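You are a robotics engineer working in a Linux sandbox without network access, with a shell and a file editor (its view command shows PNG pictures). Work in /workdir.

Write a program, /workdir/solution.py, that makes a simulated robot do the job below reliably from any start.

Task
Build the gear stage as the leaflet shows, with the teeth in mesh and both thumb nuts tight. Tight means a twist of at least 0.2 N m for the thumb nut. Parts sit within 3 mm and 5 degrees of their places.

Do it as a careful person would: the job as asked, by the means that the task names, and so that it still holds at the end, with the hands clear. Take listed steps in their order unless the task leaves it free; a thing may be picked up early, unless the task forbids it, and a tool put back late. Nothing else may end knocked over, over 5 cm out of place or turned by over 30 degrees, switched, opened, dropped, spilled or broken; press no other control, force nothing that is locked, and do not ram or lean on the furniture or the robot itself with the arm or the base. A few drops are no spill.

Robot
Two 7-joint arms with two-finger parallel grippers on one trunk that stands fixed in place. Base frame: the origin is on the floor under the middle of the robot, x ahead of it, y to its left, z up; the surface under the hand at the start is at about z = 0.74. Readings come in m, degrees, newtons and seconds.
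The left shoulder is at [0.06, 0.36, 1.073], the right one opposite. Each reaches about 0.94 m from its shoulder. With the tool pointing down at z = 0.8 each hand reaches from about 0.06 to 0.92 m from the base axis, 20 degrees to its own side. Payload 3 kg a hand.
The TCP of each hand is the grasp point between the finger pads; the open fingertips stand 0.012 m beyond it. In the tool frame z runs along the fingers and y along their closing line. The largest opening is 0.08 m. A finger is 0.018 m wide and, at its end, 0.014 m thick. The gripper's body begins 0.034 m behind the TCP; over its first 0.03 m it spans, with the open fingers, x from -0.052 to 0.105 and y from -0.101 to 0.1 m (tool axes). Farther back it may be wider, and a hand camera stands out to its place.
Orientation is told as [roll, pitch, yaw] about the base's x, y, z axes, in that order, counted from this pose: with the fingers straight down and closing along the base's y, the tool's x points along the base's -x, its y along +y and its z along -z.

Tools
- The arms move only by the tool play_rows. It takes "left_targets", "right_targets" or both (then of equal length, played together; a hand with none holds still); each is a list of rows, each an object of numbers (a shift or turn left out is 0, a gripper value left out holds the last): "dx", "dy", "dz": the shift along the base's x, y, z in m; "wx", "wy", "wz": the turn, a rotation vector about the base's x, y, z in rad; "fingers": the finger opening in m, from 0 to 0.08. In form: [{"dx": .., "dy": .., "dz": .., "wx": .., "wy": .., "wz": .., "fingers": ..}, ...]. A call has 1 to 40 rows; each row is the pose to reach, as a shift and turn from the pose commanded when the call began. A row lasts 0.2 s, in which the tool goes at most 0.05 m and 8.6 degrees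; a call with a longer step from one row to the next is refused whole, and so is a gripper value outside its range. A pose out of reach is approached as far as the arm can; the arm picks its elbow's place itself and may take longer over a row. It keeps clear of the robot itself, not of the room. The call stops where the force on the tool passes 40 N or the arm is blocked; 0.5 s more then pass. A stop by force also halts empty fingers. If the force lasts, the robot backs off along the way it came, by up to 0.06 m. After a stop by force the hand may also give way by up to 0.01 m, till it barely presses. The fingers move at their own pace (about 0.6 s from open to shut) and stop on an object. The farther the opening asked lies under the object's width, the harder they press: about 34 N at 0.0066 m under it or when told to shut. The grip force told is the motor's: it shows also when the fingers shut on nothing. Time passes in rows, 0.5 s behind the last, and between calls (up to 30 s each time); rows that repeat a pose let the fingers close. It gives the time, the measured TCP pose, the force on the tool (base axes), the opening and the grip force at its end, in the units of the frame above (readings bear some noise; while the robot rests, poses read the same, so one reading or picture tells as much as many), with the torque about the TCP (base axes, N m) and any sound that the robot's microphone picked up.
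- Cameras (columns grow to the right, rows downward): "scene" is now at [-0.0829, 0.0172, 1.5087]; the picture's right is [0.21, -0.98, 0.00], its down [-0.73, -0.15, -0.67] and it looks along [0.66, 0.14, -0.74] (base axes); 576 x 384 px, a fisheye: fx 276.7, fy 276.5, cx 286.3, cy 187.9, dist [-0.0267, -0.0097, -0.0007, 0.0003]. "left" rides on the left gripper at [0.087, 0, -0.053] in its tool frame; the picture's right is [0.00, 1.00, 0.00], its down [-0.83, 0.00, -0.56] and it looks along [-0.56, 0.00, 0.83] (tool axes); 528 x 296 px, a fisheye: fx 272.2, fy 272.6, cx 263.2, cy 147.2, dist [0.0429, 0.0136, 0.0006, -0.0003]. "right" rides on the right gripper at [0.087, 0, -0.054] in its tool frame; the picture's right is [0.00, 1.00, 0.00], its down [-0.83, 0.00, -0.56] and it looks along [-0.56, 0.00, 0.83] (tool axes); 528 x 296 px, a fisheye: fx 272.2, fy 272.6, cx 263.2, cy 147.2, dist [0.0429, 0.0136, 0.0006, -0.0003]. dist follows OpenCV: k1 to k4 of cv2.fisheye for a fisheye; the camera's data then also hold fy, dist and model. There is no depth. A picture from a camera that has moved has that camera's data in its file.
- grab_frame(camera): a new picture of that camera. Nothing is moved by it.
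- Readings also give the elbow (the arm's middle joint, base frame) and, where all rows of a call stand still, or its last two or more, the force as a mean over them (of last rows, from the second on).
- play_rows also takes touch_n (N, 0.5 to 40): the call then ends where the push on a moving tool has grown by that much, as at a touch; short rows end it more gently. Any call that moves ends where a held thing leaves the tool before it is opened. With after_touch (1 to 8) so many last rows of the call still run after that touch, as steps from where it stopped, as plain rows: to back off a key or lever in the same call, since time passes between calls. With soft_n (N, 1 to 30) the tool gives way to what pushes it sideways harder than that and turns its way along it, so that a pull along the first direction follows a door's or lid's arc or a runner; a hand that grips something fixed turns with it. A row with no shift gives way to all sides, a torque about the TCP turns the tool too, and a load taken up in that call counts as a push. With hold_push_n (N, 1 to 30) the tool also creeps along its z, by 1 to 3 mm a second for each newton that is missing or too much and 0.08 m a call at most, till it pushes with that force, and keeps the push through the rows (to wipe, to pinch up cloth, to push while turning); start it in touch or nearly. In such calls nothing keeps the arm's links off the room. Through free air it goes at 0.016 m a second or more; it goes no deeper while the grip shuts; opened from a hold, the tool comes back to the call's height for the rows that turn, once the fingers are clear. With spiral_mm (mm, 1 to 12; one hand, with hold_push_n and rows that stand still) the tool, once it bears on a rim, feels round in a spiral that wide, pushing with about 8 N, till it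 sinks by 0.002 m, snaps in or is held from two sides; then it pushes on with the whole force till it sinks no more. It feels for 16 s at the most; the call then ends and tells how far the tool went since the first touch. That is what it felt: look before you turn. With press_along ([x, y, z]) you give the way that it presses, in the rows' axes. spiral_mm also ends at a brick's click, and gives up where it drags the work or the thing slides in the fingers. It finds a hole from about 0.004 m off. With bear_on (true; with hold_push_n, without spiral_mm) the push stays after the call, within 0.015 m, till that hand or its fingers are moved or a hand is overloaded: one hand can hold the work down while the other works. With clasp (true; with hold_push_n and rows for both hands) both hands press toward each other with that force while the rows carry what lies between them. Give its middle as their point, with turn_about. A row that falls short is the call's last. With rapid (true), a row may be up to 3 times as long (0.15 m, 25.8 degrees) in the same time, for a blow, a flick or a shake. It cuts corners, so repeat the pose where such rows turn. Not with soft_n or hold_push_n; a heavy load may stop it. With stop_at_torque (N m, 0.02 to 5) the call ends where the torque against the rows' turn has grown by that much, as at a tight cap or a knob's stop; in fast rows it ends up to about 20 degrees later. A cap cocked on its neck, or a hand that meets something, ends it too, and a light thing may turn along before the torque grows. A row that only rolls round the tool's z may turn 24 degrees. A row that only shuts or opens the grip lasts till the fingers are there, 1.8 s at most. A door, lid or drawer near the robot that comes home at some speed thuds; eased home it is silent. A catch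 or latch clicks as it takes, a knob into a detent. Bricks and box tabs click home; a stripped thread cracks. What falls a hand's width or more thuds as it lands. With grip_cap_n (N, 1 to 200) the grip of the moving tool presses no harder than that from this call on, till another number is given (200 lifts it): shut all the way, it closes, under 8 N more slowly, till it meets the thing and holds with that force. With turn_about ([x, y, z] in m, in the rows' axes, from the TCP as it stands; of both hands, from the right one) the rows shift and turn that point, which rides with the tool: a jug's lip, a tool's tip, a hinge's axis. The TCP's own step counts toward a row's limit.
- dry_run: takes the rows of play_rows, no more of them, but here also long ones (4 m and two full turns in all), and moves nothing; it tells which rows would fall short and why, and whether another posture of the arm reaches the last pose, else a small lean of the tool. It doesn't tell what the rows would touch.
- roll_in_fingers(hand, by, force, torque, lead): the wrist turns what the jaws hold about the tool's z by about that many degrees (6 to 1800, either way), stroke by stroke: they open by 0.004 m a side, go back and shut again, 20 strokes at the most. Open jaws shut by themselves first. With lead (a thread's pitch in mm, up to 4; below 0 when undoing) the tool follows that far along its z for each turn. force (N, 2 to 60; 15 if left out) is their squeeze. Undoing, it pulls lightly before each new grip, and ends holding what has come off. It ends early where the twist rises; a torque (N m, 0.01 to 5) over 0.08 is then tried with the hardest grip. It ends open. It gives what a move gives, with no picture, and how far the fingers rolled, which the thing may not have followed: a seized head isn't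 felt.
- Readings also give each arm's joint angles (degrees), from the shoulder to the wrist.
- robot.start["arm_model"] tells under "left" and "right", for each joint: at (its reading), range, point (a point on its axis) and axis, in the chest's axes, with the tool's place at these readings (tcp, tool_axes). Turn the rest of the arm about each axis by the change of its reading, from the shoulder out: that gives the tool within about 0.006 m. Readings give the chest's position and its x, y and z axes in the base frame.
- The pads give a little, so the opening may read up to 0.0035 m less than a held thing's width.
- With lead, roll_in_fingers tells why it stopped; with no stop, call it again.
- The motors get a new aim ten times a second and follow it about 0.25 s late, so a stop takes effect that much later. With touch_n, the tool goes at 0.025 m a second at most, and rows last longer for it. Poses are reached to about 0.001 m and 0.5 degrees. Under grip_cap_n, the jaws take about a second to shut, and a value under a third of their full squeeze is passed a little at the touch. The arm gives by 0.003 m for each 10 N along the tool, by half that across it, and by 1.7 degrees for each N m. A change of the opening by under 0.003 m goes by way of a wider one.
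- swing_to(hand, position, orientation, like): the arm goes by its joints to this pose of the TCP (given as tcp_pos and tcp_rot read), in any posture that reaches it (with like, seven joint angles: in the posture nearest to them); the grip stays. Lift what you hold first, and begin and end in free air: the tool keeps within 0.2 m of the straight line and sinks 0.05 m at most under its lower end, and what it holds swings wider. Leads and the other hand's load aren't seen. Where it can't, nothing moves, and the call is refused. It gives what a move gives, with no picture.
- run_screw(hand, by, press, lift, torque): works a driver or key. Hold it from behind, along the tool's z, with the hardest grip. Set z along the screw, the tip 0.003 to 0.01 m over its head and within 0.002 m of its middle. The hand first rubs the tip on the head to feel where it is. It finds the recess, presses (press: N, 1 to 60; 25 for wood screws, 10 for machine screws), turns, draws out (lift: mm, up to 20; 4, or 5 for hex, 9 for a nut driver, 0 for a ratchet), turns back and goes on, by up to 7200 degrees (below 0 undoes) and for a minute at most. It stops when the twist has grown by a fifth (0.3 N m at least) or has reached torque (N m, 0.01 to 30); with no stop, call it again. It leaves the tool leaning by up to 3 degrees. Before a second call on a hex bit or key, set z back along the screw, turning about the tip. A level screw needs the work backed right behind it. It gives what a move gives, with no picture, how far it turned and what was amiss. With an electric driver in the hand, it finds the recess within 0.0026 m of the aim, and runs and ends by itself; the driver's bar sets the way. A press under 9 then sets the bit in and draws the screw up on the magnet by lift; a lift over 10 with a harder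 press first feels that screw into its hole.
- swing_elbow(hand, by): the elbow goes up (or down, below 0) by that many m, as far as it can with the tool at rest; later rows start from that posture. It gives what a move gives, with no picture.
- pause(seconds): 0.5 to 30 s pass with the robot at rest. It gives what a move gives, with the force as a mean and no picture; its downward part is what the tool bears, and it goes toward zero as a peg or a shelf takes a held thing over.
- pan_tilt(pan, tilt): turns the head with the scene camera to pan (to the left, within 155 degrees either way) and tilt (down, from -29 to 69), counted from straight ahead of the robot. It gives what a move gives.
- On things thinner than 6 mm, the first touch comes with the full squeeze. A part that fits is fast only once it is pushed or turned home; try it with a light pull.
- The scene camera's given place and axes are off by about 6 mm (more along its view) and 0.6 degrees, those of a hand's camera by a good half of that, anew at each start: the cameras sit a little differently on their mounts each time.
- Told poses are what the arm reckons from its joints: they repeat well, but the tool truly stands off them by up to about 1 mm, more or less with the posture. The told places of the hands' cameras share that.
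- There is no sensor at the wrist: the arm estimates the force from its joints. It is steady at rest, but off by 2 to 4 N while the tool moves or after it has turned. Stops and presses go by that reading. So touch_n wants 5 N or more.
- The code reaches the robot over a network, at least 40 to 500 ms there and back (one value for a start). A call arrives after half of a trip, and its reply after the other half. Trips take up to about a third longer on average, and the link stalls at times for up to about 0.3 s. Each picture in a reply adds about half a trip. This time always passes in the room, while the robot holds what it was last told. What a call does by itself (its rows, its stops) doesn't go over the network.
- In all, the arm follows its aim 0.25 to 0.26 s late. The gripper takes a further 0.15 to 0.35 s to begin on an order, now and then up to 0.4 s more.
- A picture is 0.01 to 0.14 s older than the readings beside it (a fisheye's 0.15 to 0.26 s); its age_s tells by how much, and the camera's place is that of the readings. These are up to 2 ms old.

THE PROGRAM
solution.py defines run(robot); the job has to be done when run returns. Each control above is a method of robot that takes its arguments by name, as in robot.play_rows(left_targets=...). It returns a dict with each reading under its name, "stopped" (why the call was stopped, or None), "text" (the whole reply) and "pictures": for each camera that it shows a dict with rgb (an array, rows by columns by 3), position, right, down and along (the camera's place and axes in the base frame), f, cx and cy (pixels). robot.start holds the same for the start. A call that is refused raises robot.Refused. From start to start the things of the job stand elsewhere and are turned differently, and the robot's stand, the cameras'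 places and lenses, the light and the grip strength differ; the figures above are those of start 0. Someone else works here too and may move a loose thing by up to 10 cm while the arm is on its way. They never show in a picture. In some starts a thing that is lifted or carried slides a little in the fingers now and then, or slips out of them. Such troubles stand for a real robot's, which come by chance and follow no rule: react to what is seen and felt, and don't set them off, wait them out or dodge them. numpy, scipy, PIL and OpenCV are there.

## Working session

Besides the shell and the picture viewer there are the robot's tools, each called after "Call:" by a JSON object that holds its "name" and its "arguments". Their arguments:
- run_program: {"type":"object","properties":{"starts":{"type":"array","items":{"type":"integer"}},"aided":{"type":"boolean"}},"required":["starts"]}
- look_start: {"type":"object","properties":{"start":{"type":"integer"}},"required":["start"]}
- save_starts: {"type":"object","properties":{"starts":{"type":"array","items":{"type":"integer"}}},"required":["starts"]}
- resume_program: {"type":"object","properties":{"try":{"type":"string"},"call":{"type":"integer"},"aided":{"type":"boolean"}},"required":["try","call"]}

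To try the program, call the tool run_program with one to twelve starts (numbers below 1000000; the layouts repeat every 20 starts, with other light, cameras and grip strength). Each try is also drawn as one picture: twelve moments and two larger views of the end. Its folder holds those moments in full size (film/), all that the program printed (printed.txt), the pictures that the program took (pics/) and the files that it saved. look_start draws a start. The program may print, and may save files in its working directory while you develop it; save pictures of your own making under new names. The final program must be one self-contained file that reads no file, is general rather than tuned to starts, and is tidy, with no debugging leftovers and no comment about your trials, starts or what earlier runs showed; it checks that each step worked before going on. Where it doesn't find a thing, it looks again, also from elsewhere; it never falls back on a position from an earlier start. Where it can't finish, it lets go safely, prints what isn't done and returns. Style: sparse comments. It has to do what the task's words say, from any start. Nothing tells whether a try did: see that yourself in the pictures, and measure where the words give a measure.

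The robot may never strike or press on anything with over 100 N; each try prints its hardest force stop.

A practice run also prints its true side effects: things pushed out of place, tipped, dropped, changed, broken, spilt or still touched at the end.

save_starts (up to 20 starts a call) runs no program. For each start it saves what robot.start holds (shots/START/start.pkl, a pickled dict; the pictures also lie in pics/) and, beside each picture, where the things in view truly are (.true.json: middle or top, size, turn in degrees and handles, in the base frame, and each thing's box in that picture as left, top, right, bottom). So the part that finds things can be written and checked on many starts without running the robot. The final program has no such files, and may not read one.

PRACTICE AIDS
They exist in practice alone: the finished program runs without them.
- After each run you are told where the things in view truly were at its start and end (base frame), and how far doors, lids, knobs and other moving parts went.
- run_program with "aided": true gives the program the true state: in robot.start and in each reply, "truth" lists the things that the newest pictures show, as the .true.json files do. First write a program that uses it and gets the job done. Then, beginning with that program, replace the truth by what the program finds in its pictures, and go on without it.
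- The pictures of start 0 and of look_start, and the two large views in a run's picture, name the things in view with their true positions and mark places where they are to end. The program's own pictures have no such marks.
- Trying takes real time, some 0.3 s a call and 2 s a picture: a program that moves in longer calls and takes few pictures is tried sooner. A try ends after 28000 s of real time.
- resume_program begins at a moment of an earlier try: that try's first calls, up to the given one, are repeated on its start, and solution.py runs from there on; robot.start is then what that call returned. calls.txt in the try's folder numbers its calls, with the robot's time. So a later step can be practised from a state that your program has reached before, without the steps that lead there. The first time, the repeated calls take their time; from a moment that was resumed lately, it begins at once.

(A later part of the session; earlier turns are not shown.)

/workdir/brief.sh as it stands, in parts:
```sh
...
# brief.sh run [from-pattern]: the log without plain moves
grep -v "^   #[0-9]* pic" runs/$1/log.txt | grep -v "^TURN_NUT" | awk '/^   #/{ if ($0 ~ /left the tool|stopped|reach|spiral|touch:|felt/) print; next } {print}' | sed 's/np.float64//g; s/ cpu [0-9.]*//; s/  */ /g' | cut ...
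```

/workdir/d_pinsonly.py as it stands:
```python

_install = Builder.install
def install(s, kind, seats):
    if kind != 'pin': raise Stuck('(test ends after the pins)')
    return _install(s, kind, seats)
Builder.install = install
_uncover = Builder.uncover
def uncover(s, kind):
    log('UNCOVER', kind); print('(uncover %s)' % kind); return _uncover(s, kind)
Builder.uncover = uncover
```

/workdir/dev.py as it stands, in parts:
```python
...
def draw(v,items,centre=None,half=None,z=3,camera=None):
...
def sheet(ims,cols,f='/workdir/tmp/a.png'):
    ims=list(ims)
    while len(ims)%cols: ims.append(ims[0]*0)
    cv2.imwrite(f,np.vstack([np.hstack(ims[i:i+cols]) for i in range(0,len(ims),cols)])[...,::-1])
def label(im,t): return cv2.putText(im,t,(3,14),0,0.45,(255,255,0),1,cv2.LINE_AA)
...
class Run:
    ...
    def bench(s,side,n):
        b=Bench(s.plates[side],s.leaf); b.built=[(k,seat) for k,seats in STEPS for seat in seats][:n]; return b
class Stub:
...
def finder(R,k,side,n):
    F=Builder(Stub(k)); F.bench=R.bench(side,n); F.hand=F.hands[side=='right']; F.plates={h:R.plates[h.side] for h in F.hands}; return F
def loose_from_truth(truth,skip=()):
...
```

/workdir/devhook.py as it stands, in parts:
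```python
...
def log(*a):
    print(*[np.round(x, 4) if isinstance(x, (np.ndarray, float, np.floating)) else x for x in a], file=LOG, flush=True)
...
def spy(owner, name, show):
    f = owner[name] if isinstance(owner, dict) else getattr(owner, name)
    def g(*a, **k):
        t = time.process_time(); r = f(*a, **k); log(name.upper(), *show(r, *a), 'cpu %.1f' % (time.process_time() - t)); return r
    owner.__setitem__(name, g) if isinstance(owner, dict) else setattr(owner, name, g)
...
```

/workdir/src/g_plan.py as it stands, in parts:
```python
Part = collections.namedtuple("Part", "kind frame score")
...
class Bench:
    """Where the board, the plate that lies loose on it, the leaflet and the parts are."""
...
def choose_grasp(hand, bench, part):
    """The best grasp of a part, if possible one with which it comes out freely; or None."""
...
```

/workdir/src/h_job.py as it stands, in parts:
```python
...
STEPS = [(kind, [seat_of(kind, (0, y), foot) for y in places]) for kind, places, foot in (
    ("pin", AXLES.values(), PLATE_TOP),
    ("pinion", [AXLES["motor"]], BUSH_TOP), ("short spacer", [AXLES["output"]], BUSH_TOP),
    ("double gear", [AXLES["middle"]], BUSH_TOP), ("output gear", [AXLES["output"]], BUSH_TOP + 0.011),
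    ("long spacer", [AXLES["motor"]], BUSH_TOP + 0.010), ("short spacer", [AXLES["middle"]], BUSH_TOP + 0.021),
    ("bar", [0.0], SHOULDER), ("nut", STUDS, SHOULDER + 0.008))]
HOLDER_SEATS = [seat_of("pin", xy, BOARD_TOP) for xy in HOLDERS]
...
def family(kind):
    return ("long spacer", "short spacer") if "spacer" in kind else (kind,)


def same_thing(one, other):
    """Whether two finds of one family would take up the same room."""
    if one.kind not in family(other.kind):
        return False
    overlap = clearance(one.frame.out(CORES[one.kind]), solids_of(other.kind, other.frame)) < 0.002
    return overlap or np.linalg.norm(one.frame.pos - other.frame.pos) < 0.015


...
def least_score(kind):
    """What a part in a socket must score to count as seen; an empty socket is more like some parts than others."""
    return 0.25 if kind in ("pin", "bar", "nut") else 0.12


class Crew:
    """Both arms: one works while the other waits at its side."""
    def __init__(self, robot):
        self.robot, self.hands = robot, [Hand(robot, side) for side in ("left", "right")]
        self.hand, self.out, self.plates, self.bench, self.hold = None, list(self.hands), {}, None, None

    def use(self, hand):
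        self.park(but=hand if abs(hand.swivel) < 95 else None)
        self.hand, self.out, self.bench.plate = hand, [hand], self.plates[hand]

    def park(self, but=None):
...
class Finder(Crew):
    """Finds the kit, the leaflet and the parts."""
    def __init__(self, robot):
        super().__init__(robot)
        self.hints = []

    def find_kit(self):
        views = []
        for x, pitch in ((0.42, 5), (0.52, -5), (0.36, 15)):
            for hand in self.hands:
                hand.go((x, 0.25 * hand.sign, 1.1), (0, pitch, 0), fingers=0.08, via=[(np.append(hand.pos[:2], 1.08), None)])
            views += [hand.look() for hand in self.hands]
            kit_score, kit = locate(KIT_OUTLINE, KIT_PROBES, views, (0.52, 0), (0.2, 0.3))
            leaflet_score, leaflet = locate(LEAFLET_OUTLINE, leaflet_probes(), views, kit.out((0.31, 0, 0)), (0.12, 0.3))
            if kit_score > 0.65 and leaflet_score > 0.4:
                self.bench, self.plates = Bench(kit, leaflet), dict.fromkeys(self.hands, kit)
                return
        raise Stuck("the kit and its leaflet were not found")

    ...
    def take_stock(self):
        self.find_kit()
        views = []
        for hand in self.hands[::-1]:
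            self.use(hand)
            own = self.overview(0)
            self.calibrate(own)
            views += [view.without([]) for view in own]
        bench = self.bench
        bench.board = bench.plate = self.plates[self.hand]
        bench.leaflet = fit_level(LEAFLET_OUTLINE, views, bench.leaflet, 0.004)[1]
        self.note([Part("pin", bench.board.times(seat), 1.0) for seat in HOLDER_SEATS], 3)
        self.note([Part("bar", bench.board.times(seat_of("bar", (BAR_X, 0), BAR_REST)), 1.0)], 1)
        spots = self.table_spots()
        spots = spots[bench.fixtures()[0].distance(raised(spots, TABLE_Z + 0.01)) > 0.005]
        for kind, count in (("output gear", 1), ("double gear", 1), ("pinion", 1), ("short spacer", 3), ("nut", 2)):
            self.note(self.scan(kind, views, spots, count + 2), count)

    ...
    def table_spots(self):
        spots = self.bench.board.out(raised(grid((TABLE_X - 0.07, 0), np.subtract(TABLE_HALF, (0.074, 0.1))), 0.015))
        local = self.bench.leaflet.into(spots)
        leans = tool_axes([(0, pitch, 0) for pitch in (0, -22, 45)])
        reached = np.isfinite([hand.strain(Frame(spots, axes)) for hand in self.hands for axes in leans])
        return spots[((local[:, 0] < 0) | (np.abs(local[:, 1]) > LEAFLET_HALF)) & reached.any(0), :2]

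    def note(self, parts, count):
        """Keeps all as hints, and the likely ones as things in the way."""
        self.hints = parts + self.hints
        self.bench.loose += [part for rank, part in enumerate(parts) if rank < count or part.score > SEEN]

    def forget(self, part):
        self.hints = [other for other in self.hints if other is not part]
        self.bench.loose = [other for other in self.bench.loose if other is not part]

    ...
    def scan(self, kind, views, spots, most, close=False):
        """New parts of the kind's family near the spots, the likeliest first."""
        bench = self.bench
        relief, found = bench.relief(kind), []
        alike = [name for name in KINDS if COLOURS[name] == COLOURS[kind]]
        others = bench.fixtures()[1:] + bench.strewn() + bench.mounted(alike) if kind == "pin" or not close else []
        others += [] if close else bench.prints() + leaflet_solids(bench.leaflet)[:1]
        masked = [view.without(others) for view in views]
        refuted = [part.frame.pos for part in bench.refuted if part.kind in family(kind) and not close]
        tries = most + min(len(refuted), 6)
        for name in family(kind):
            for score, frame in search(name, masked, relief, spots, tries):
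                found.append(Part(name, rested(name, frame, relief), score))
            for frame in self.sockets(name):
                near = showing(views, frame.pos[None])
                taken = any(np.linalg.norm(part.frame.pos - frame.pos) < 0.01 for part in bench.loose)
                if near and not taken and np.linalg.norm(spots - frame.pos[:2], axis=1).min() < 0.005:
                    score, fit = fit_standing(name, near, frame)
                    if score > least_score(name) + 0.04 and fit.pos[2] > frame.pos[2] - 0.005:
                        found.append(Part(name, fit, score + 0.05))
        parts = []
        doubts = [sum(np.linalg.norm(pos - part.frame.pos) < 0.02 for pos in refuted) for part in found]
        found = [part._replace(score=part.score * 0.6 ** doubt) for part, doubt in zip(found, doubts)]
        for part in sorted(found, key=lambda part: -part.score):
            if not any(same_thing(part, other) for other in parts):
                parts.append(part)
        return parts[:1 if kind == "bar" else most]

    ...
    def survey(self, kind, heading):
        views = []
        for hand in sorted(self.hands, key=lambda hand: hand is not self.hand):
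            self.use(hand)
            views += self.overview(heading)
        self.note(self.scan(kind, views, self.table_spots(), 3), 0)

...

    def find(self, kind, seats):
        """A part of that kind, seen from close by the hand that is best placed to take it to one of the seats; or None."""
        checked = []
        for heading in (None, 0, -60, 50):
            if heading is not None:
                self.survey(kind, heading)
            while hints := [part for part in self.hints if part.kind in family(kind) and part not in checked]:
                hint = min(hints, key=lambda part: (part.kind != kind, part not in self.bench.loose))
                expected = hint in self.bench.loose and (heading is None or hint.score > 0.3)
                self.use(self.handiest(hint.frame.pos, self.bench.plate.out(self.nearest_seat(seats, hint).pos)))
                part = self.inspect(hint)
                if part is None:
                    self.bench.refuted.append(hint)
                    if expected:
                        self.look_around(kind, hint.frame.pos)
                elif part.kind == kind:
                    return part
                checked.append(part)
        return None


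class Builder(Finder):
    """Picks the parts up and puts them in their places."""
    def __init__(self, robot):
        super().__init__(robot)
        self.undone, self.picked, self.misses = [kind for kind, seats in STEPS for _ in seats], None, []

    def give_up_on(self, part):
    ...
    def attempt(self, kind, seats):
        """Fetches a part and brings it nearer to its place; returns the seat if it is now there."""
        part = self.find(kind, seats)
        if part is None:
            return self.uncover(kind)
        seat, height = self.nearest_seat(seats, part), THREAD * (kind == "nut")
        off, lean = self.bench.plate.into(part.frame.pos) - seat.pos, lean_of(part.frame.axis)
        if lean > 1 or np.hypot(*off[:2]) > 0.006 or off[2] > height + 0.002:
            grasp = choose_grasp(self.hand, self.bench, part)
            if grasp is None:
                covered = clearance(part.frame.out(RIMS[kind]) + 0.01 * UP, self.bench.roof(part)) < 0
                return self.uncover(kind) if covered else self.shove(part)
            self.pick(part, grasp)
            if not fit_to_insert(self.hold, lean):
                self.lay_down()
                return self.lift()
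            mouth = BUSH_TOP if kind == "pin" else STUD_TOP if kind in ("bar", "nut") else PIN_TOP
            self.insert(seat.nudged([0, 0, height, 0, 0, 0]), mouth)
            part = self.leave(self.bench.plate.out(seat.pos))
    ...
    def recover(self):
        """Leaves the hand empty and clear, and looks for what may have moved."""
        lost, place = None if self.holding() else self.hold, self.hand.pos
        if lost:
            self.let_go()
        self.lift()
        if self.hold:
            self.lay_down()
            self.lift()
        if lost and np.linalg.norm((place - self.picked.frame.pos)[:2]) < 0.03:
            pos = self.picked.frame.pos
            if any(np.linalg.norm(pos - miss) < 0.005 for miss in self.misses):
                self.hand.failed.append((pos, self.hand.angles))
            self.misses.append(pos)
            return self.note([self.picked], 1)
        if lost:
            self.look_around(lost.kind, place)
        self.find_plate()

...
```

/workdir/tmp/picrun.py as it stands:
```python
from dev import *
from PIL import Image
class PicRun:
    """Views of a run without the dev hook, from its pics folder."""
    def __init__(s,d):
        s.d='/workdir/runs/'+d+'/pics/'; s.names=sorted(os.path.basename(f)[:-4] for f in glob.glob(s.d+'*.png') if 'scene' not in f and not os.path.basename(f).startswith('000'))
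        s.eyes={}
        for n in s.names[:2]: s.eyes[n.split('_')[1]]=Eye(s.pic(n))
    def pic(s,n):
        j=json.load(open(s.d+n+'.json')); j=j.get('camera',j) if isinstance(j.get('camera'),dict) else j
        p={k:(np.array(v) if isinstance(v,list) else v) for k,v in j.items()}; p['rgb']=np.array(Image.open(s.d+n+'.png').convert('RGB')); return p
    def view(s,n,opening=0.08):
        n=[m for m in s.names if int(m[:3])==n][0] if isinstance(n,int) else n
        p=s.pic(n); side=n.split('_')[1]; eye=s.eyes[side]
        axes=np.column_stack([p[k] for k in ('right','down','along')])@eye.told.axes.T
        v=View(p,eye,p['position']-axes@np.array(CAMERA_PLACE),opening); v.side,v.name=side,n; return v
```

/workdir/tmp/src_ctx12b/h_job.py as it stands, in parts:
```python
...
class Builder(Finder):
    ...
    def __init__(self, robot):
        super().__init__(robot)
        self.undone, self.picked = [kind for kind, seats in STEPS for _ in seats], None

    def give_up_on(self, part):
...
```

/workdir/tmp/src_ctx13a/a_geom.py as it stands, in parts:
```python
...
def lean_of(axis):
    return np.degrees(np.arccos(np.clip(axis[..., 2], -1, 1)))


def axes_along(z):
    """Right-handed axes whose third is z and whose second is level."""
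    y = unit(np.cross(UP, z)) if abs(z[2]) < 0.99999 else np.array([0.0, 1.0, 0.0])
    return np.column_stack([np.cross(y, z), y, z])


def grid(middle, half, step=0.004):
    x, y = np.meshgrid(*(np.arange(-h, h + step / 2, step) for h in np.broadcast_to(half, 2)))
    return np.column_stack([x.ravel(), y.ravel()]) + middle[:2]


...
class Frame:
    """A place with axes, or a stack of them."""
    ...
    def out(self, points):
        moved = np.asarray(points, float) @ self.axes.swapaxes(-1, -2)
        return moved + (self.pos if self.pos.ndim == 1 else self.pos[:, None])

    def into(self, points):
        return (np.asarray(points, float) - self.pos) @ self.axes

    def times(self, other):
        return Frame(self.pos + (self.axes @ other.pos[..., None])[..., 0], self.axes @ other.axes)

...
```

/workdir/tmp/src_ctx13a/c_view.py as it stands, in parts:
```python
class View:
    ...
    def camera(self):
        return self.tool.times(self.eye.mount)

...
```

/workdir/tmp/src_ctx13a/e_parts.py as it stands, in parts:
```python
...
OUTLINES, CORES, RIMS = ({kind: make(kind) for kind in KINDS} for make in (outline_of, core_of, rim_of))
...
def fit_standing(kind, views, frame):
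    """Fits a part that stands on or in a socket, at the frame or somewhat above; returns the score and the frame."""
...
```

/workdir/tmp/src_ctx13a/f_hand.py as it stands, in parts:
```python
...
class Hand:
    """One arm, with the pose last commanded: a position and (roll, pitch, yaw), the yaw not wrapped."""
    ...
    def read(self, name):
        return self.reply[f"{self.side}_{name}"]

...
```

View /workdir/runs/053_start163/film.png

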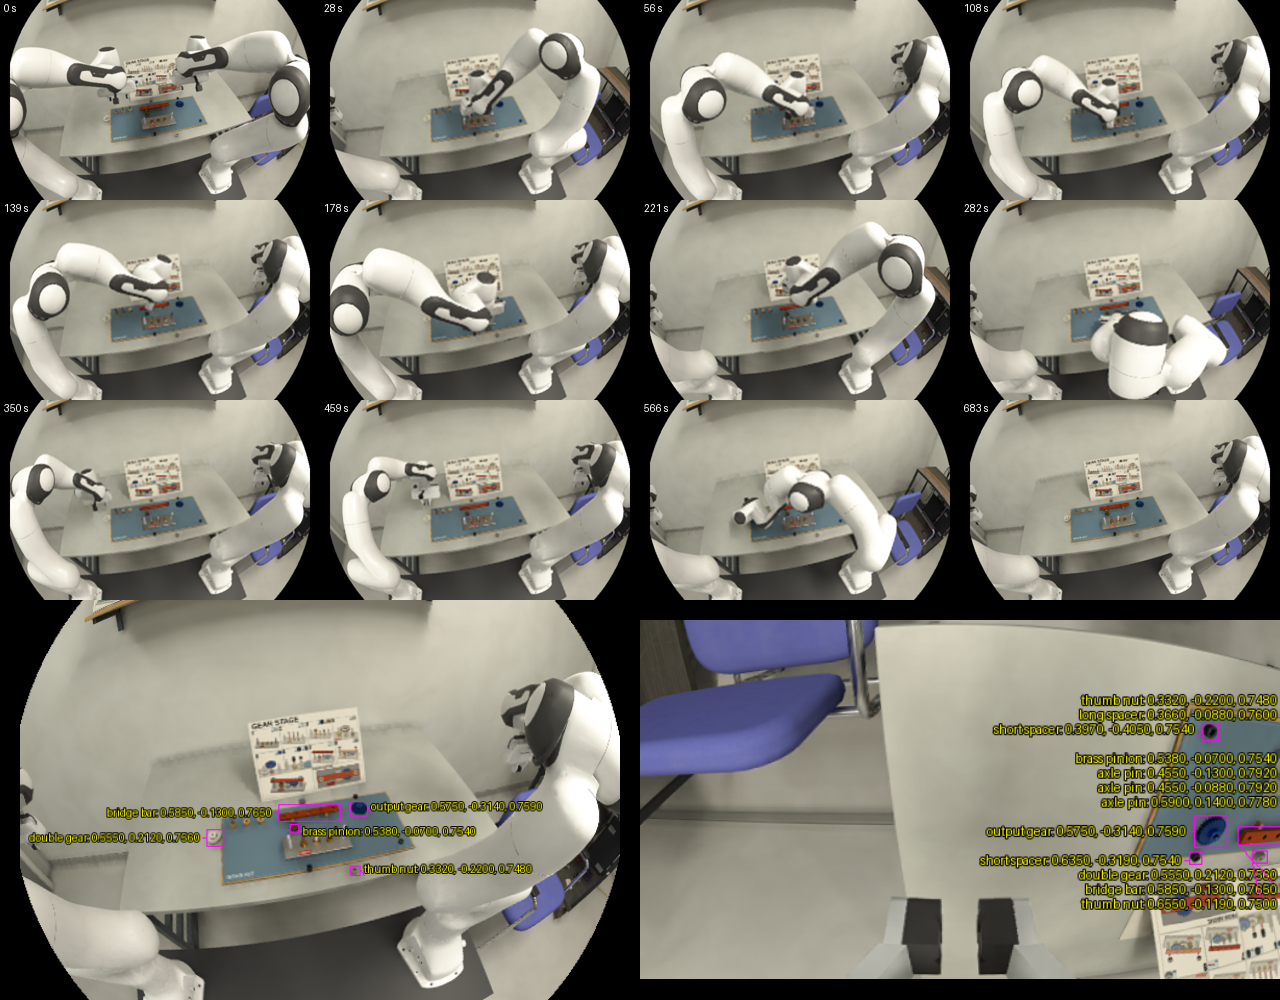

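```bash
cd /workdir && export PYTHONPATH=$PYTHONPATH:.:tmp && cat > tmp/t163b.py <<'E'
from picrun import *
R=PicRun('053_start163'); c=np.array([0.59,0.14,0.778])
def show(tag,P): print(tag,[(p.kind,'%.2f'%p.score,np.round(p.frame.pos,4).tolist(),'lean %.0f'%lean_of(p.frame.axis)) for p in P if p],flush=True)
names=list(R.names)
Hand.go=lambda s,*a,**k: True
Hand.look=lambda s: R.view(names.pop(0))
Crew.look_at=lambda s,*a,**k: R.view(names.pop(0))
def use(s,hand): s.hand=hand; s.bench.plate=s.plates[hand]
Crew.use=use
F=Builder(Stub(163)); F.take_stock(); show('stock',F.bench.loose); print(names[0])
for h in F.hands: print(h.side,F.plates[h].pos,F.plates[h].yaw,(R.eyes[h.side].mount.pos-R.eyes[h.side].told.pos)*1e3)
F.bench.built=[('pin',s) for s in STEPS[0][1][:2]]
for p in [p for p in F.bench.loose if p.kind=='pin'][:2]: F.forget(p)
hint=[p for p in F.bench.loose if p.kind=='pin'][0]; F.forget(hint)
if __name__=='__main__':
    ims=[]
    for pair,pt in (((204,207),c),((213,216),c),((219,222),(0.605,0.19,0.75)),((231,234),(0.605,0.19,0.75)),((312,314),(0.605,0.19,0.75))):
        V=[R.view(n) for n in pair]; F.use(F.hands[V[0].side=='right']); pt=np.array(pt)
        if pair[0]==213:
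            spots=F.table_spots(); P=F.scan('pin',V,spots[np.linalg.norm(spots-c[:2],axis=1)<0.14],2)
        else: P=F.scan('pin',V,grid(pt,0.018,0.003),1,close=True)
        show(pair,P); print('   socket',[np.round((lambda r:(r[0],*(r[1].pos-hint.frame.pos)*1e3))(fit_standing('pin',W,hint.frame)),2) for W in (V,V[:1],V[1:])])
        for v in V:
            ims.append(label(cv2.resize(draw(v,[(OUTLINES['pin'],p.frame) for p in P]+[(OUTLINES['pin'],hint.frame,(255,0,0))],pt,int(300*0.06/np.linalg.norm(v.camera.pos-pt)),z=3),(380,380)),v.name))
    sheet(ims,4)
E
python3 tmp/t163b.py
```

```text
stock [('pin', '1.00', [0.5885, 0.0408, 0.778], 'lean 0'), ('pin', '1.00', [0.5884, 0.0908, 0.778], 'lean 0'), ('pin', '1.00', [0.5882, 0.1408, 0.778], 'lean 0'), ('bar', '1.00', [0.5841, -0.1293, 0.765], 'lean 0'), ('output gear', '0.20', [0.5748, -0.315, 0.7595], 'lean 0'), ('double gear', '0.34', [0.5526, 0.2143, 0.7567], 'lean 10'), ('pinion', '0.30', [0.537, -0.0706, 0.754], 'lean 0'), ('long spacer', '0.56', [0.3651, -0.0886, 0.76], 'lean 0'), ('short spacer', '0.47', [0.3965, -0.4071, 0.7545], 'lean 0'), ('short spacer', '0.39', [0.6347, -0.3202, 0.7545], 'lean 0'), ('nut', '0.52', [0.3317, -0.2218, 0.748], 'lean 0'), ('nut', '0.23', [0.6559, -0.1197, 0.748], 'lean 0')]
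058_left
left [ 0.45 -0.13  0.74] 0.2012584995227515 [-4.01 -5.23  4.38]
right [ 0.45 -0.13  0.74] 0.14474450617840667 [-1.61 -0.44  4.11]
(204, 207) [('pin', '0.09', [0.5741, 0.1335, 0.778], 'lean 0')]
   socket [array([ 0.25,  1.32, -2.13, -0.99]), array([ 0.3 , -0.33, -1.88,  0.8 ]), array([ 0.32,  2.16, -0.64, -2.4 ])]
(213, 216) [('pin', '0.44', [0.5894, 0.1398, 0.778], 'lean 0'), ('pin', '0.27', [0.6109, 0.1923, 0.7514], 'lean 75')]
   socket [array([ 0.39,  1.19, -0.95,  0.05]), array([ 0.34, -0.03, -1.4 ,  2.54]), array([ 0.44,  0.87, -0.61, -0.45])]
(219, 222) [('pin', '0.33', [0.609, 0.1965, 0.7536], 'lean 87')]
   socket [array([ 0.39,  0.88, -1.48, -0.2 ]), array([ 0.41,  1.08, -1.23,  0.24]), array([ 0.42,  0.43, -0.61,  9.62])]
(231, 234) [('pin', '0.32', [0.6088, 0.1946, 0.7527], 'lean 90')]
   socket [array([ 0.35,  1.31, -1.16, -0.7 ]), array([ 0.4 ,  0.63, -0.43,  0.38]), array([ 0.4 ,  1.55, -0.16,  1.68])]
(312, 314) [('pin', '0.24', [0.6066, 0.1929, 0.7513], 'lean 76')]
   socket [array([ 0.44,  0.75, -1.79, -0.43]), array([ 0.5 ,  0.05, -1.18,  0.49]), array([ 0.36,  1.02, -0.44,  0.65])]
```

View /workdir/tmp/a.png

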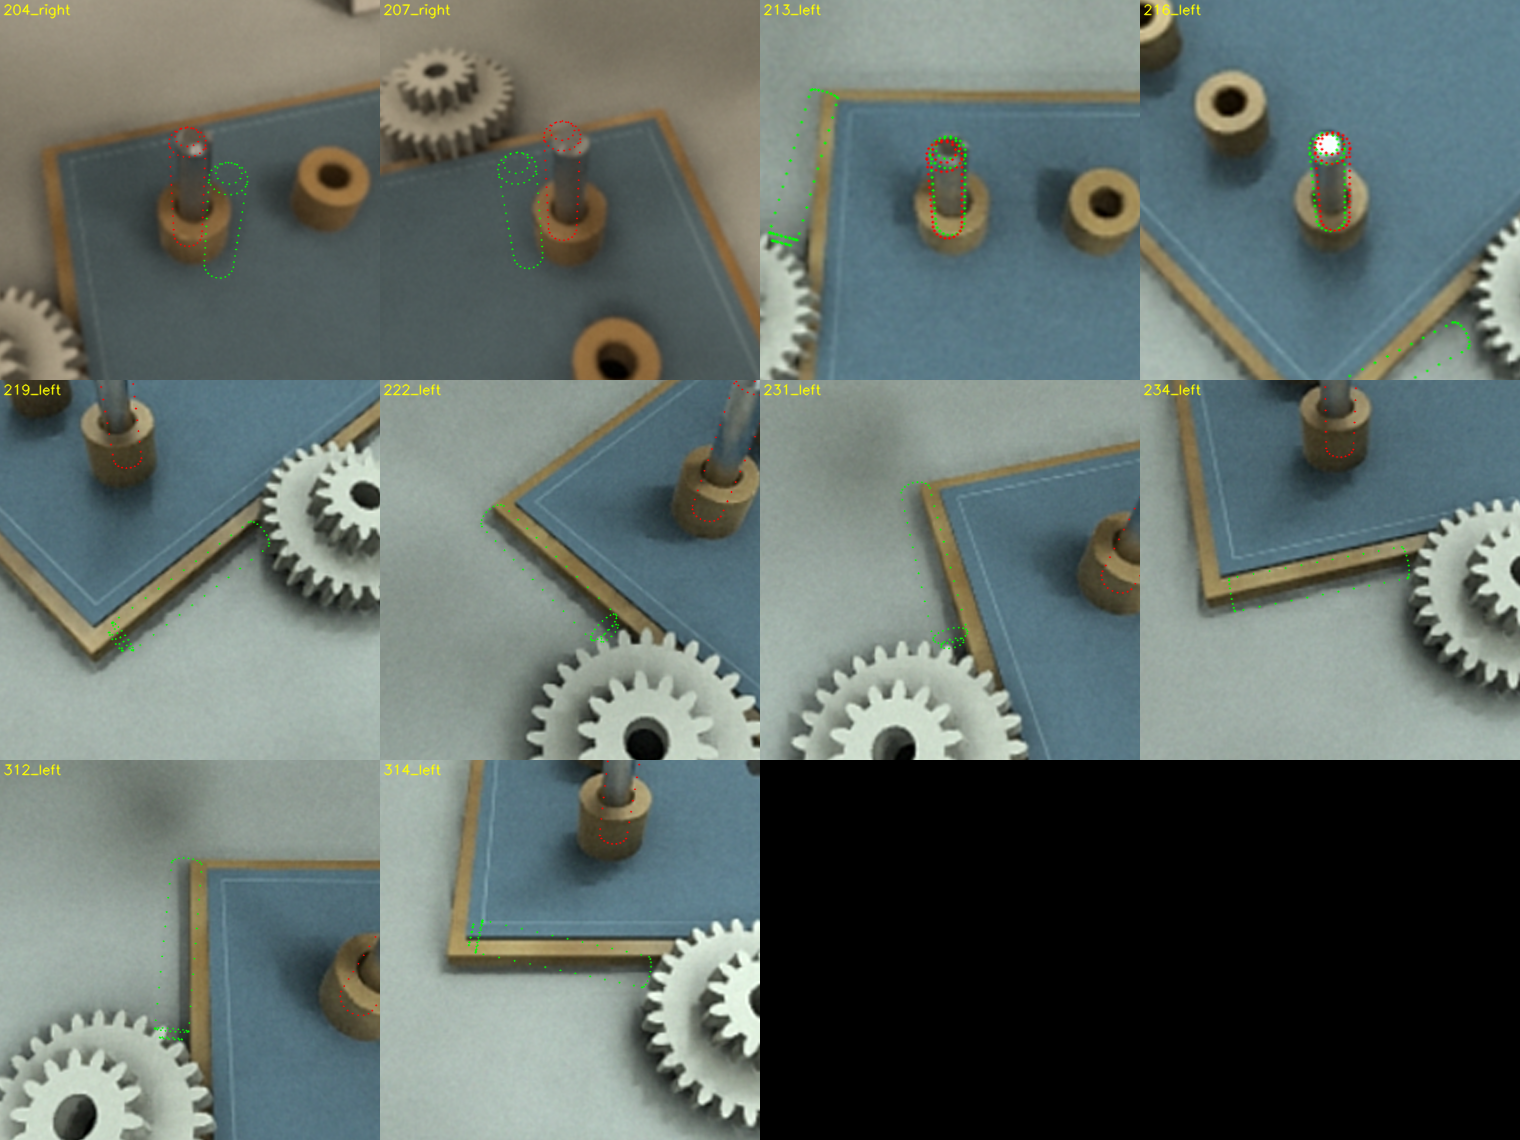

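```bash
cd /workdir && export PYTHONPATH=$PYTHONPATH:.:tmp && cat > tmp/stat_sock.py <<'E'
import glob,re,numpy as np
true,empty=[],[]
for f in sorted(glob.glob('runs/0[2-4]*/log.txt')):
    L=open(f).read().split('\n')
    for i,l in enumerate(L):
        m=re.match(r'FIT_STANDING pin 2 (-?[\d.]+) \[(.*?)\] err \[(.*?)\] tilt (\d+)',l)
        if m:
            e=np.array(m.group(3).split(),float); d=np.array(m.group(2).split(),float); s=float(m.group(1))
            (true if np.linalg.norm(e[:2])<4 and int(m.group(4)) in (0,1,2,3,4,176,177,178,179,180) else empty).append((s,np.hypot(*d[:2]),d[2],f.split('/')[1]))
true.sort(); empty.sort(reverse=True)
print(len(true),np.percentile([t[0] for t in true],[0,1,2,5,10,25,50,90]).round(2)); print(*[(round(a,2),round(b,1),round(c,1),d) for a,b,c,d in true[:14]],sep='\n')
print('offsets',np.percentile([t[1] for t in true],[50,90,99,100]).round(2))
print(len(empty),np.percentile([t[0] for t in empty],[50,75,90,95,99,100]).round(2)); print(*[(round(a,2),round(b,1),round(c,1),d) for a,b,c,d in empty[:14]],sep='\n')
E
python3 tmp/stat_sock.py | sed 's/np.float64//g'; cat > tmp/t163c.py <<'E'
from t163b import *
np.set_printoptions(precision=4)
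for h in F.hands: print(h.side,F.plates[h].pos,F.plates[h].out(HOLDER_SEATS[2].pos))
V=[R.view(204),R.view(207)]
for h in F.hands:
    s,f=fit_standing('pin',V,F.plates[h].times(HOLDER_SEATS[2])); print(h.side,s,f.pos)
E
python3 tmp/t163c.py | tail -4; sed -n '/^def calibrate/,/^$/p' src/d_kit.py
```

```text
250 [0.28 0.33 0.38 0.4  0.42 0.46 0.5  0.56]
(0.28, (0.9), (-0.1), '021_start62')
(0.32, (0.8), (0.1), '043_start127')
(0.32, (0.7), (-1.8), '027_start85')
(0.33, (0.8), (-0.4), '027_start85')
(0.33, (1.9), (-0.1), '028_start83')
(0.38, (1.1), (-1.5), '037_start124')
(0.38, (1.0), (-0.5), '048_start130')
(0.39, (1.2), (0.3), '024_start63')
(0.39, (0.7), (-1.3), '021_start74')
(0.4, (0.6), (-0.3), '027_start87')
(0.4, (0.4), (-0.3), '028_start99')
(0.4, (1.6), (1.0), '027_start83')
(0.4, (2.1), (-2.2), '024_start70')
(0.4, (0.8), (-0.8), '048_start122')
offsets [0.55 1.12 2.01 2.36]
147 [0.08 0.11 0.14 0.16 0.19 0.2 ]
(0.2, (0.8), (1.6), '047_start133')
(0.19, (0.8), (9.9), '043_start135')
(0.18, (0.8), (2.3), '047_start121')
(0.17, (0.4), (3.1), '047_start130')
(0.17, (2.2), (-1.5), '027_start84')
(0.17, (1.1), (-1.6), '047_start121')
(0.16, (0.6), (1.3), '020_start43')
(0.16, (0.6), (13.3), '049_start121')
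(0.16, (0.3), (8.1), '027_start84')
(0.16, (1.0), (-1.0), '049_start121')
(0.15, (1.5), (7.4), '043_start134')
(0.15, (0.8), (11.8), '047_start144')
(0.15, (1.4), (3.2), '047_start130')
(0.15, (0.5), (1.8), '047_start144')
left [ 0.4541 -0.1297  0.74  ] [0.5882 0.1408 0.778 ]
right [ 0.4547 -0.1307  0.74  ] [0.589  0.1397 0.778 ]
left 0.2475527985397438 [0.5895 0.1386 0.777 ]
right 0.29706438249684114 [0.5896 0.1386 0.777 ]
def calibrate(views, kit):
    """Sets the mount of the camera that took the views; returns the score and the kit as its arm sees it."""
    eye, spread = views[0].eye, np.array([0.004] * 3 + [0.007] * 3 + [0.003, 0.003, 0, 0, 0, 0.01])
```

```bash
cd /workdir && cp -r src tmp/src_ctx13b && python3 - <<'E'
p='src/h_job.py'; s=open(p).read()
def rep(a,b):
    global s
    assert s.count(a)==1,a
    s=s.replace(a,b)
rep('''        self.hand, self.out, self.plates, self.bench, self.hold = None, list(self.hands), {}, None, None
''','''        self.hand, self.out, self.bench, self.hold = None, list(self.hands), None, None
        self.boards, self.plates = {}, {}
''')
rep('''        self.hand, self.out, self.bench.plate = hand, [hand], self.plates[hand]
''','''        self.hand, self.out = hand, [hand]
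        self.bench.board, self.bench.plate = self.boards[hand], self.plates[hand]
''')
rep('''        self.hints = []

''','''        self.hints, self.tried = [], []

''')
rep('''                self.bench, self.plates = Bench(kit, leaflet), dict.fromkeys(self.hands, kit)
''','''                self.bench = Bench(kit, leaflet)
                self.boards, self.plates = dict.fromkeys(self.hands, kit), dict.fromkeys(self.hands, kit)
''')
rep('''        bench = self.bench
        bench.board = bench.plate = self.plates[self.hand]
''','''        bench, self.boards = self.bench, dict(self.plates)
        bench.board = bench.plate = self.plates[self.hand]
''')
rep('''                    if score > least_score(name) + 0.04 and fit.pos[2] > frame.pos[2] - 0.005:
''','''                    if score > least_score(name) + 0.04 * (name != "pin") and fit.pos[2] > frame.pos[2] - 0.005:
''')
rep('''    def find(self, kind, seats):
''','''    def tries(self, part):
        return sum(same_thing(part, other) for other in self.tried)

    def find(self, kind, seats):
''')
rep('''        checked = []
        for heading in (None, 0, -60, 50):
            if heading is not None:
                self.survey(kind, heading)
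            while hints := [part for part in self.hints if part.kind in family(kind) and part not in checked]:
                hint = min(hints, key=lambda part: (part.kind != kind, part not in self.bench.loose))
''','''        def doubt(part):
            """What is faintly seen and eludes the fingers may only look like a part; it waits till more has been searched."""
            return self.tries(part) if part.score < 0.5 else 0

        checked = []
        for heading, patience in (None, 2), (0, 3), (-60, 4), (50, np.inf):
            if heading is not None:
                self.survey(kind, heading)
            while hints := [p for p in self.hints if p.kind in family(kind) and p not in checked and doubt(p) < patience]:
                hint = min(hints, key=lambda part: (doubt(part) > 1, part.kind != kind, part not in self.bench.loose))
''')
rep('''        self.undone, self.picked, self.misses = [kind for kind, seats in STEPS for _ in seats], None, []
''','''        self.undone, self.picked = [kind for kind, seats in STEPS for _ in seats], None
''')
rep('''            grasp = choose_grasp(self.hand, self.bench, part)
            if grasp is None:
                covered''','''            self.tried.append(part)
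            grasp = choose_grasp(self.hand, self.bench, part)
            if grasp is None:
                covered''')
rep('''            pos = self.picked.frame.pos
            if any(np.linalg.norm(pos - miss) < 0.005 for miss in self.misses):
                self.hand.failed.append((pos, self.hand.angles))
            self.misses.append(pos)
''','''            if self.tries(self.picked) > 1:
                self.hand.failed.append((self.picked.frame.pos, self.hand.angles))
''')
open(p,'w').write(s)
p='dev.py'; s=open(p).read()
s=s.replace("F.plates={h:R.plates[h.side] for h in F.hands}; return F","F.plates={h:R.plates[h.side] for h in F.hands}; F.boards=dict(F.plates); return F")
open(p,'w').write(s)
E
diff tmp/src_ctx13b/h_job.py src/h_job.py | grep -c '^>' ; cat > d_decoy.py <<'E'

_stock = Builder.take_stock
def take_stock(s):
    _stock(s)
    s.forget([p for p in s.hints if p.kind == 'pin'][2])
    s.note([Part('pin', s.bench.board.times(Frame((0.154, 0.325, 0.012), axes_along(np.array([1., 0, 0])))), 0.3)], 1)
Builder.take_stock = take_stock
_inspect = Finder.inspect
def inspect(s, hint):
    if hint.kind == 'pin' and np.linalg.norm(s.bench.board.into(hint.frame.pos)[:2] - (0.154, 0.325)) < 0.02:
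        part = _inspect(s, hint)
        if part is None:
            part = hint._replace(score=0.3); s.note([part], 1); log('FORCED DECOY')
        log('DECOY'); return part
    return _inspect(s, hint)
Finder.inspect = inspect
spy(Finder, 'survey', lambda r, s, *a: a)
E
./build.sh d_decoy.py d_pinsonly.py
```

```text
23
2075 solution.py
```

Call:
{"name": "run_program", "arguments": {"starts": [163,143,123,149], "aided": true}}

```text
start 163: the program ran to its end; ended at 245 s after 152 calls; force stops 0; side effects: none; picture: runs/054_start163/film.png
truly, at the start (base frame, m): axle pin middle [0.59, 0.04, 0.778], turned -90.0 degrees; axle pin middle [0.59, 0.09, 0.778], turned -90.0 degrees; axle pin middle [0.59, 0.14, 0.778], turned -90.0 degrees; brass pinion middle [0.538, -0.07, 0.754], turned 70.0 degrees; double gear middle [0.555, 0.214, 0.755], turned 137.0 degrees; output gear middle [0.575, -0.314, 0.759], turned 100.0 degrees; short spacer middle [0.635, -0.319, 0.754], turned -40.0 degrees; short spacer middle [0.397, -0.405, 0.754], turned 159.0 degrees; long spacer middle [0.366, -0.088, 0.76], turned -170.0 degrees; bridge bar middle [0.585, -0.13, 0.765], turned -90.0 degrees; thumb nut middle [0.332, -0.22, 0.748], turned 153.0 degrees; thumb nut middle [0.655, -0.119, 0.75], turned 172.0 degrees; gear plate middle [0.455, -0.13, 0.79], turned -90.0 degrees; gear kit board middle [0.505, -0.13, 0.754], turned -90.0 degrees; gear stage leaflet middle [0.799, -0.175, 0.873], turned -87.0 degrees
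truly, at the end (base frame, m): axle pin middle [0.455, -0.13, 0.792], turned -91.0 degrees; axle pin middle [0.455, -0.172, 0.792], turned -165.0 degrees; axle pin middle [0.455, -0.088, 0.792], turned -105.0 degrees; brass pinion middle [0.538, -0.07, 0.754], turned 70.0 degrees; double gear middle [0.555, 0.214, 0.755], turned 137.0 degrees; output gear middle [0.575, -0.314, 0.759], turned 100.0 degrees; short spacer middle [0.635, -0.319, 0.754], turned -40.0 degrees; short spacer middle [0.397, -0.405, 0.754], turned 159.0 degrees; long spacer middle [0.366, -0.088, 0.76], turned -170.0 degrees; bridge bar middle [0.585, -0.13, 0.765], turned -90.0 degrees; thumb nut middle [0.332, -0.22, 0.748], turned 153.0 degrees; thumb nut middle [0.655, -0.119, 0.75], turned 172.0 degrees
pin: the pin is not in the fingers
Stopped: (test ends after the pins). Not in place: pinion, short spacer, double gear, output gear, long spacer, short spacer, bar, nut, nut.
t 245 calls 152 pics 43 cpu 44 mem 602

start 143: the program ran to its end; ended at 244 s after 140 calls; force stops 0; side effects: none; picture: runs/054_start143/film.png
truly, at the start (base frame, m): axle pin middle [0.59, 0.04, 0.778], turned -90.0 degrees; axle pin middle [0.59, 0.09, 0.778], turned -90.0 degrees; axle pin middle [0.59, 0.14, 0.778], turned -90.0 degrees; brass pinion middle [0.538, -0.07, 0.754], turned 70.0 degrees; double gear middle [0.555, 0.215, 0.755], turned 137.0 degrees; output gear middle [0.575, -0.314, 0.759], turned 100.0 degrees; short spacer middle [0.635, -0.319, 0.754], turned -40.0 degrees; short spacer middle [0.397, -0.405, 0.754], turned 159.0 degrees; long spacer middle [0.366, -0.088, 0.76], turned -169.0 degrees; bridge bar middle [0.585, -0.13, 0.765],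 turned -90.0 degrees; thumb nut middle [0.332, -0.22, 0.748], turned 153.0 degrees; thumb nut middle [0.655, -0.119, 0.75], turned 172.0 degrees; gear plate middle [0.455, -0.13, 0.79], turned -90.0 degrees; gear kit board middle [0.505, -0.13, 0.754], turned -90.0 degrees; gear stage leaflet middle [0.799, -0.175, 0.873], turned -87.0 degrees
truly, at the end (base frame, m): axle pin middle [0.455, -0.13, 0.792], turned -105.0 degrees; axle pin middle [0.455, -0.172, 0.792], turned -180.0 degrees; axle pin middle [0.455, -0.088, 0.792], turned -90.0 degrees; brass pinion middle [0.538, -0.07, 0.754], turned 70.0 degrees; double gear middle [0.627, 0.271, 0.75], turned 125.0 degrees; output gear middle [0.575, -0.314, 0.759], turned 100.0 degrees; short spacer middle [0.635, -0.319, 0.754], turned -40.0 degrees; short spacer middle [0.397, -0.405, 0.754], turned 159.0 degrees; long spacer middle [0.366, -0.088, 0.76], turned -170.0 degrees; bridge bar middle [0.585, -0.13, 0.765], turned -90.0 degrees; thumb nut middle [0.332, -0.22, 0.748], turned 153.0 degrees; thumb nut middle [0.655, -0.119, 0.75], turned 172.0 degrees
pin: the pin is not in the fingers
Stopped: (test ends after the pins). Not in place: pinion, short spacer, double gear, output gear, long spacer, short spacer, bar, nut, nut.
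t 244 calls 140 pics 42 cpu 47 mem 604

start 123: the program ran to its end; ended at 281 s after 152 calls; force stops 0; side effects: none; picture: runs/054_start123/film.png
truly, at the start (base frame, m): axle pin middle [0.59, 0.04, 0.778], turned -90.0 degrees; axle pin middle [0.59, 0.09, 0.778], turned -90.0 degrees; axle pin middle [0.59, 0.14, 0.778], turned -90.0 degrees; brass pinion middle [0.538, -0.07, 0.754], turned 70.0 degrees; double gear middle [0.555, 0.214, 0.755], turned 137.0 degrees; output gear middle [0.575, -0.314, 0.759], turned 100.0 degrees; short spacer middle [0.635, -0.319, 0.754], turned -40.0 degrees; short spacer middle [0.397, -0.405, 0.754], turned 159.0 degrees; long spacer middle [0.366, -0.088, 0.76], turned -170.0 degrees; bridge bar middle [0.585, -0.13, 0.765], turned -90.0 degrees; thumb nut middle [0.332, -0.22, 0.748], turned 153.0 degrees; thumb nut middle [0.655, -0.119, 0.75], turned 172.0 degrees; gear plate middle [0.455, -0.13, 0.79], turned -90.0 degrees; gear kit board middle [0.505, -0.13, 0.754], turned -90.0 degrees; gear stage leaflet middle [0.799, -0.175, 0.873], turned -87.0 degrees
truly, at the end (base frame, m): axle pin middle [0.455, -0.088, 0.792], turned -105.0 degrees; axle pin middle [0.455, -0.13, 0.792], turned -120.0 degrees; axle pin middle [0.455, -0.172, 0.792], turned -75.0 degrees; brass pinion middle [0.538, -0.07, 0.754], turned 70.0 degrees; double gear middle [0.555, 0.214, 0.755], turned 137.0 degrees; output gear middle [0.575, -0.314, 0.759], turned 100.0 degrees; short spacer middle [0.635, -0.319, 0.754], turned -40.0 degrees; short spacer middle [0.397, -0.405, 0.754], turned 159.0 degrees; long spacer middle [0.366, -0.088, 0.76], turned -170.0 degrees; bridge bar middle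 [0.585, -0.13, 0.765], turned -90.0 degrees; thumb nut middle [0.332, -0.22, 0.748], turned 153.0 degrees; thumb nut middle [0.655, -0.119, 0.75], turned 172.0 degrees
pin: the pin is not in the fingers
pin: the pin is not in the fingers
Stopped: (test ends after the pins). Not in place: pinion, short spacer, double gear, output gear, long spacer, short spacer, bar, nut, nut.
t 281 calls 152 pics 42 cpu 51 mem 616

start 149: the program ran to its end; ended at 266 s after 149 calls; force stops 0; side effects: none; picture: runs/054_start149/film.png
truly, at the start (base frame, m): axle pin middle [0.54, 0.19, 0.778], turned -90.0 degrees; axle pin middle [0.54, 0.24, 0.778], turned -90.0 degrees; axle pin middle [0.54, 0.29, 0.778], turned -90.0 degrees; brass pinion middle [0.289, 0.152, 0.745], turned -64.0 degrees; double gear middle [0.685, 0.267, 0.75], turned 10.0 degrees; output gear middle [0.361, -0.229, 0.759], turned 69.0 degrees; short spacer middle [0.569, -0.257, 0.754], turned -14.0 degrees; short spacer middle [0.494, -0.297, 0.754], turned -117.0 degrees; long spacer middle [0.275, -0.124, 0.751], turned -93.0 degrees; bridge bar middle [0.535, 0.02, 0.765], turned -90.0 degrees; thumb nut middle [0.333, -0.042, 0.757], turned 151.0 degrees; thumb nut middle [0.494, -0.345, 0.748], turned -167.0 degrees; gear kit board middle [0.455, 0.02, 0.754], turned -90.0 degrees; gear plate middle [0.405, 0.02, 0.79], turned -90.0 degrees; gear stage leaflet middle [0.775, -0.021, 0.873], turned -98.0 degrees
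truly, at the end (base frame, m): axle pin middle [0.405, 0.062, 0.792], turned -60.0 degrees; axle pin middle [0.405, 0.02, 0.792], turned -90.0 degrees; axle pin middle [0.405, -0.022, 0.792], turned -104.0 degrees; brass pinion middle [0.289, 0.152, 0.745], turned -64.0 degrees; double gear middle [0.685, 0.267, 0.75], turned 10.0 degrees; output gear middle [0.361, -0.229, 0.759], turned 69.0 degrees; short spacer middle [0.569, -0.257, 0.754], turned -14.0 degrees; short spacer middle [0.494, -0.297, 0.754], turned -117.0 degrees; long spacer middle [0.275, -0.124, 0.751], turned -93.0 degrees; bridge bar middle [0.535, 0.02, 0.765], turned -90.0 degrees; thumb nut middle [0.333, -0.042, 0.757], turned 151.0 degrees; thumb nut middle [0.494, -0.345, 0.748], turned -167.0 degrees
pin: the pin is not in the fingers
pin: the pin is not in the fingers
Stopped: (test ends after the pins). Not in place: pinion, short spacer, double gear, output gear, long spacer, short spacer, bar, nut, nut.
t 266 calls 149 pics 46 cpu 52 mem 597
```

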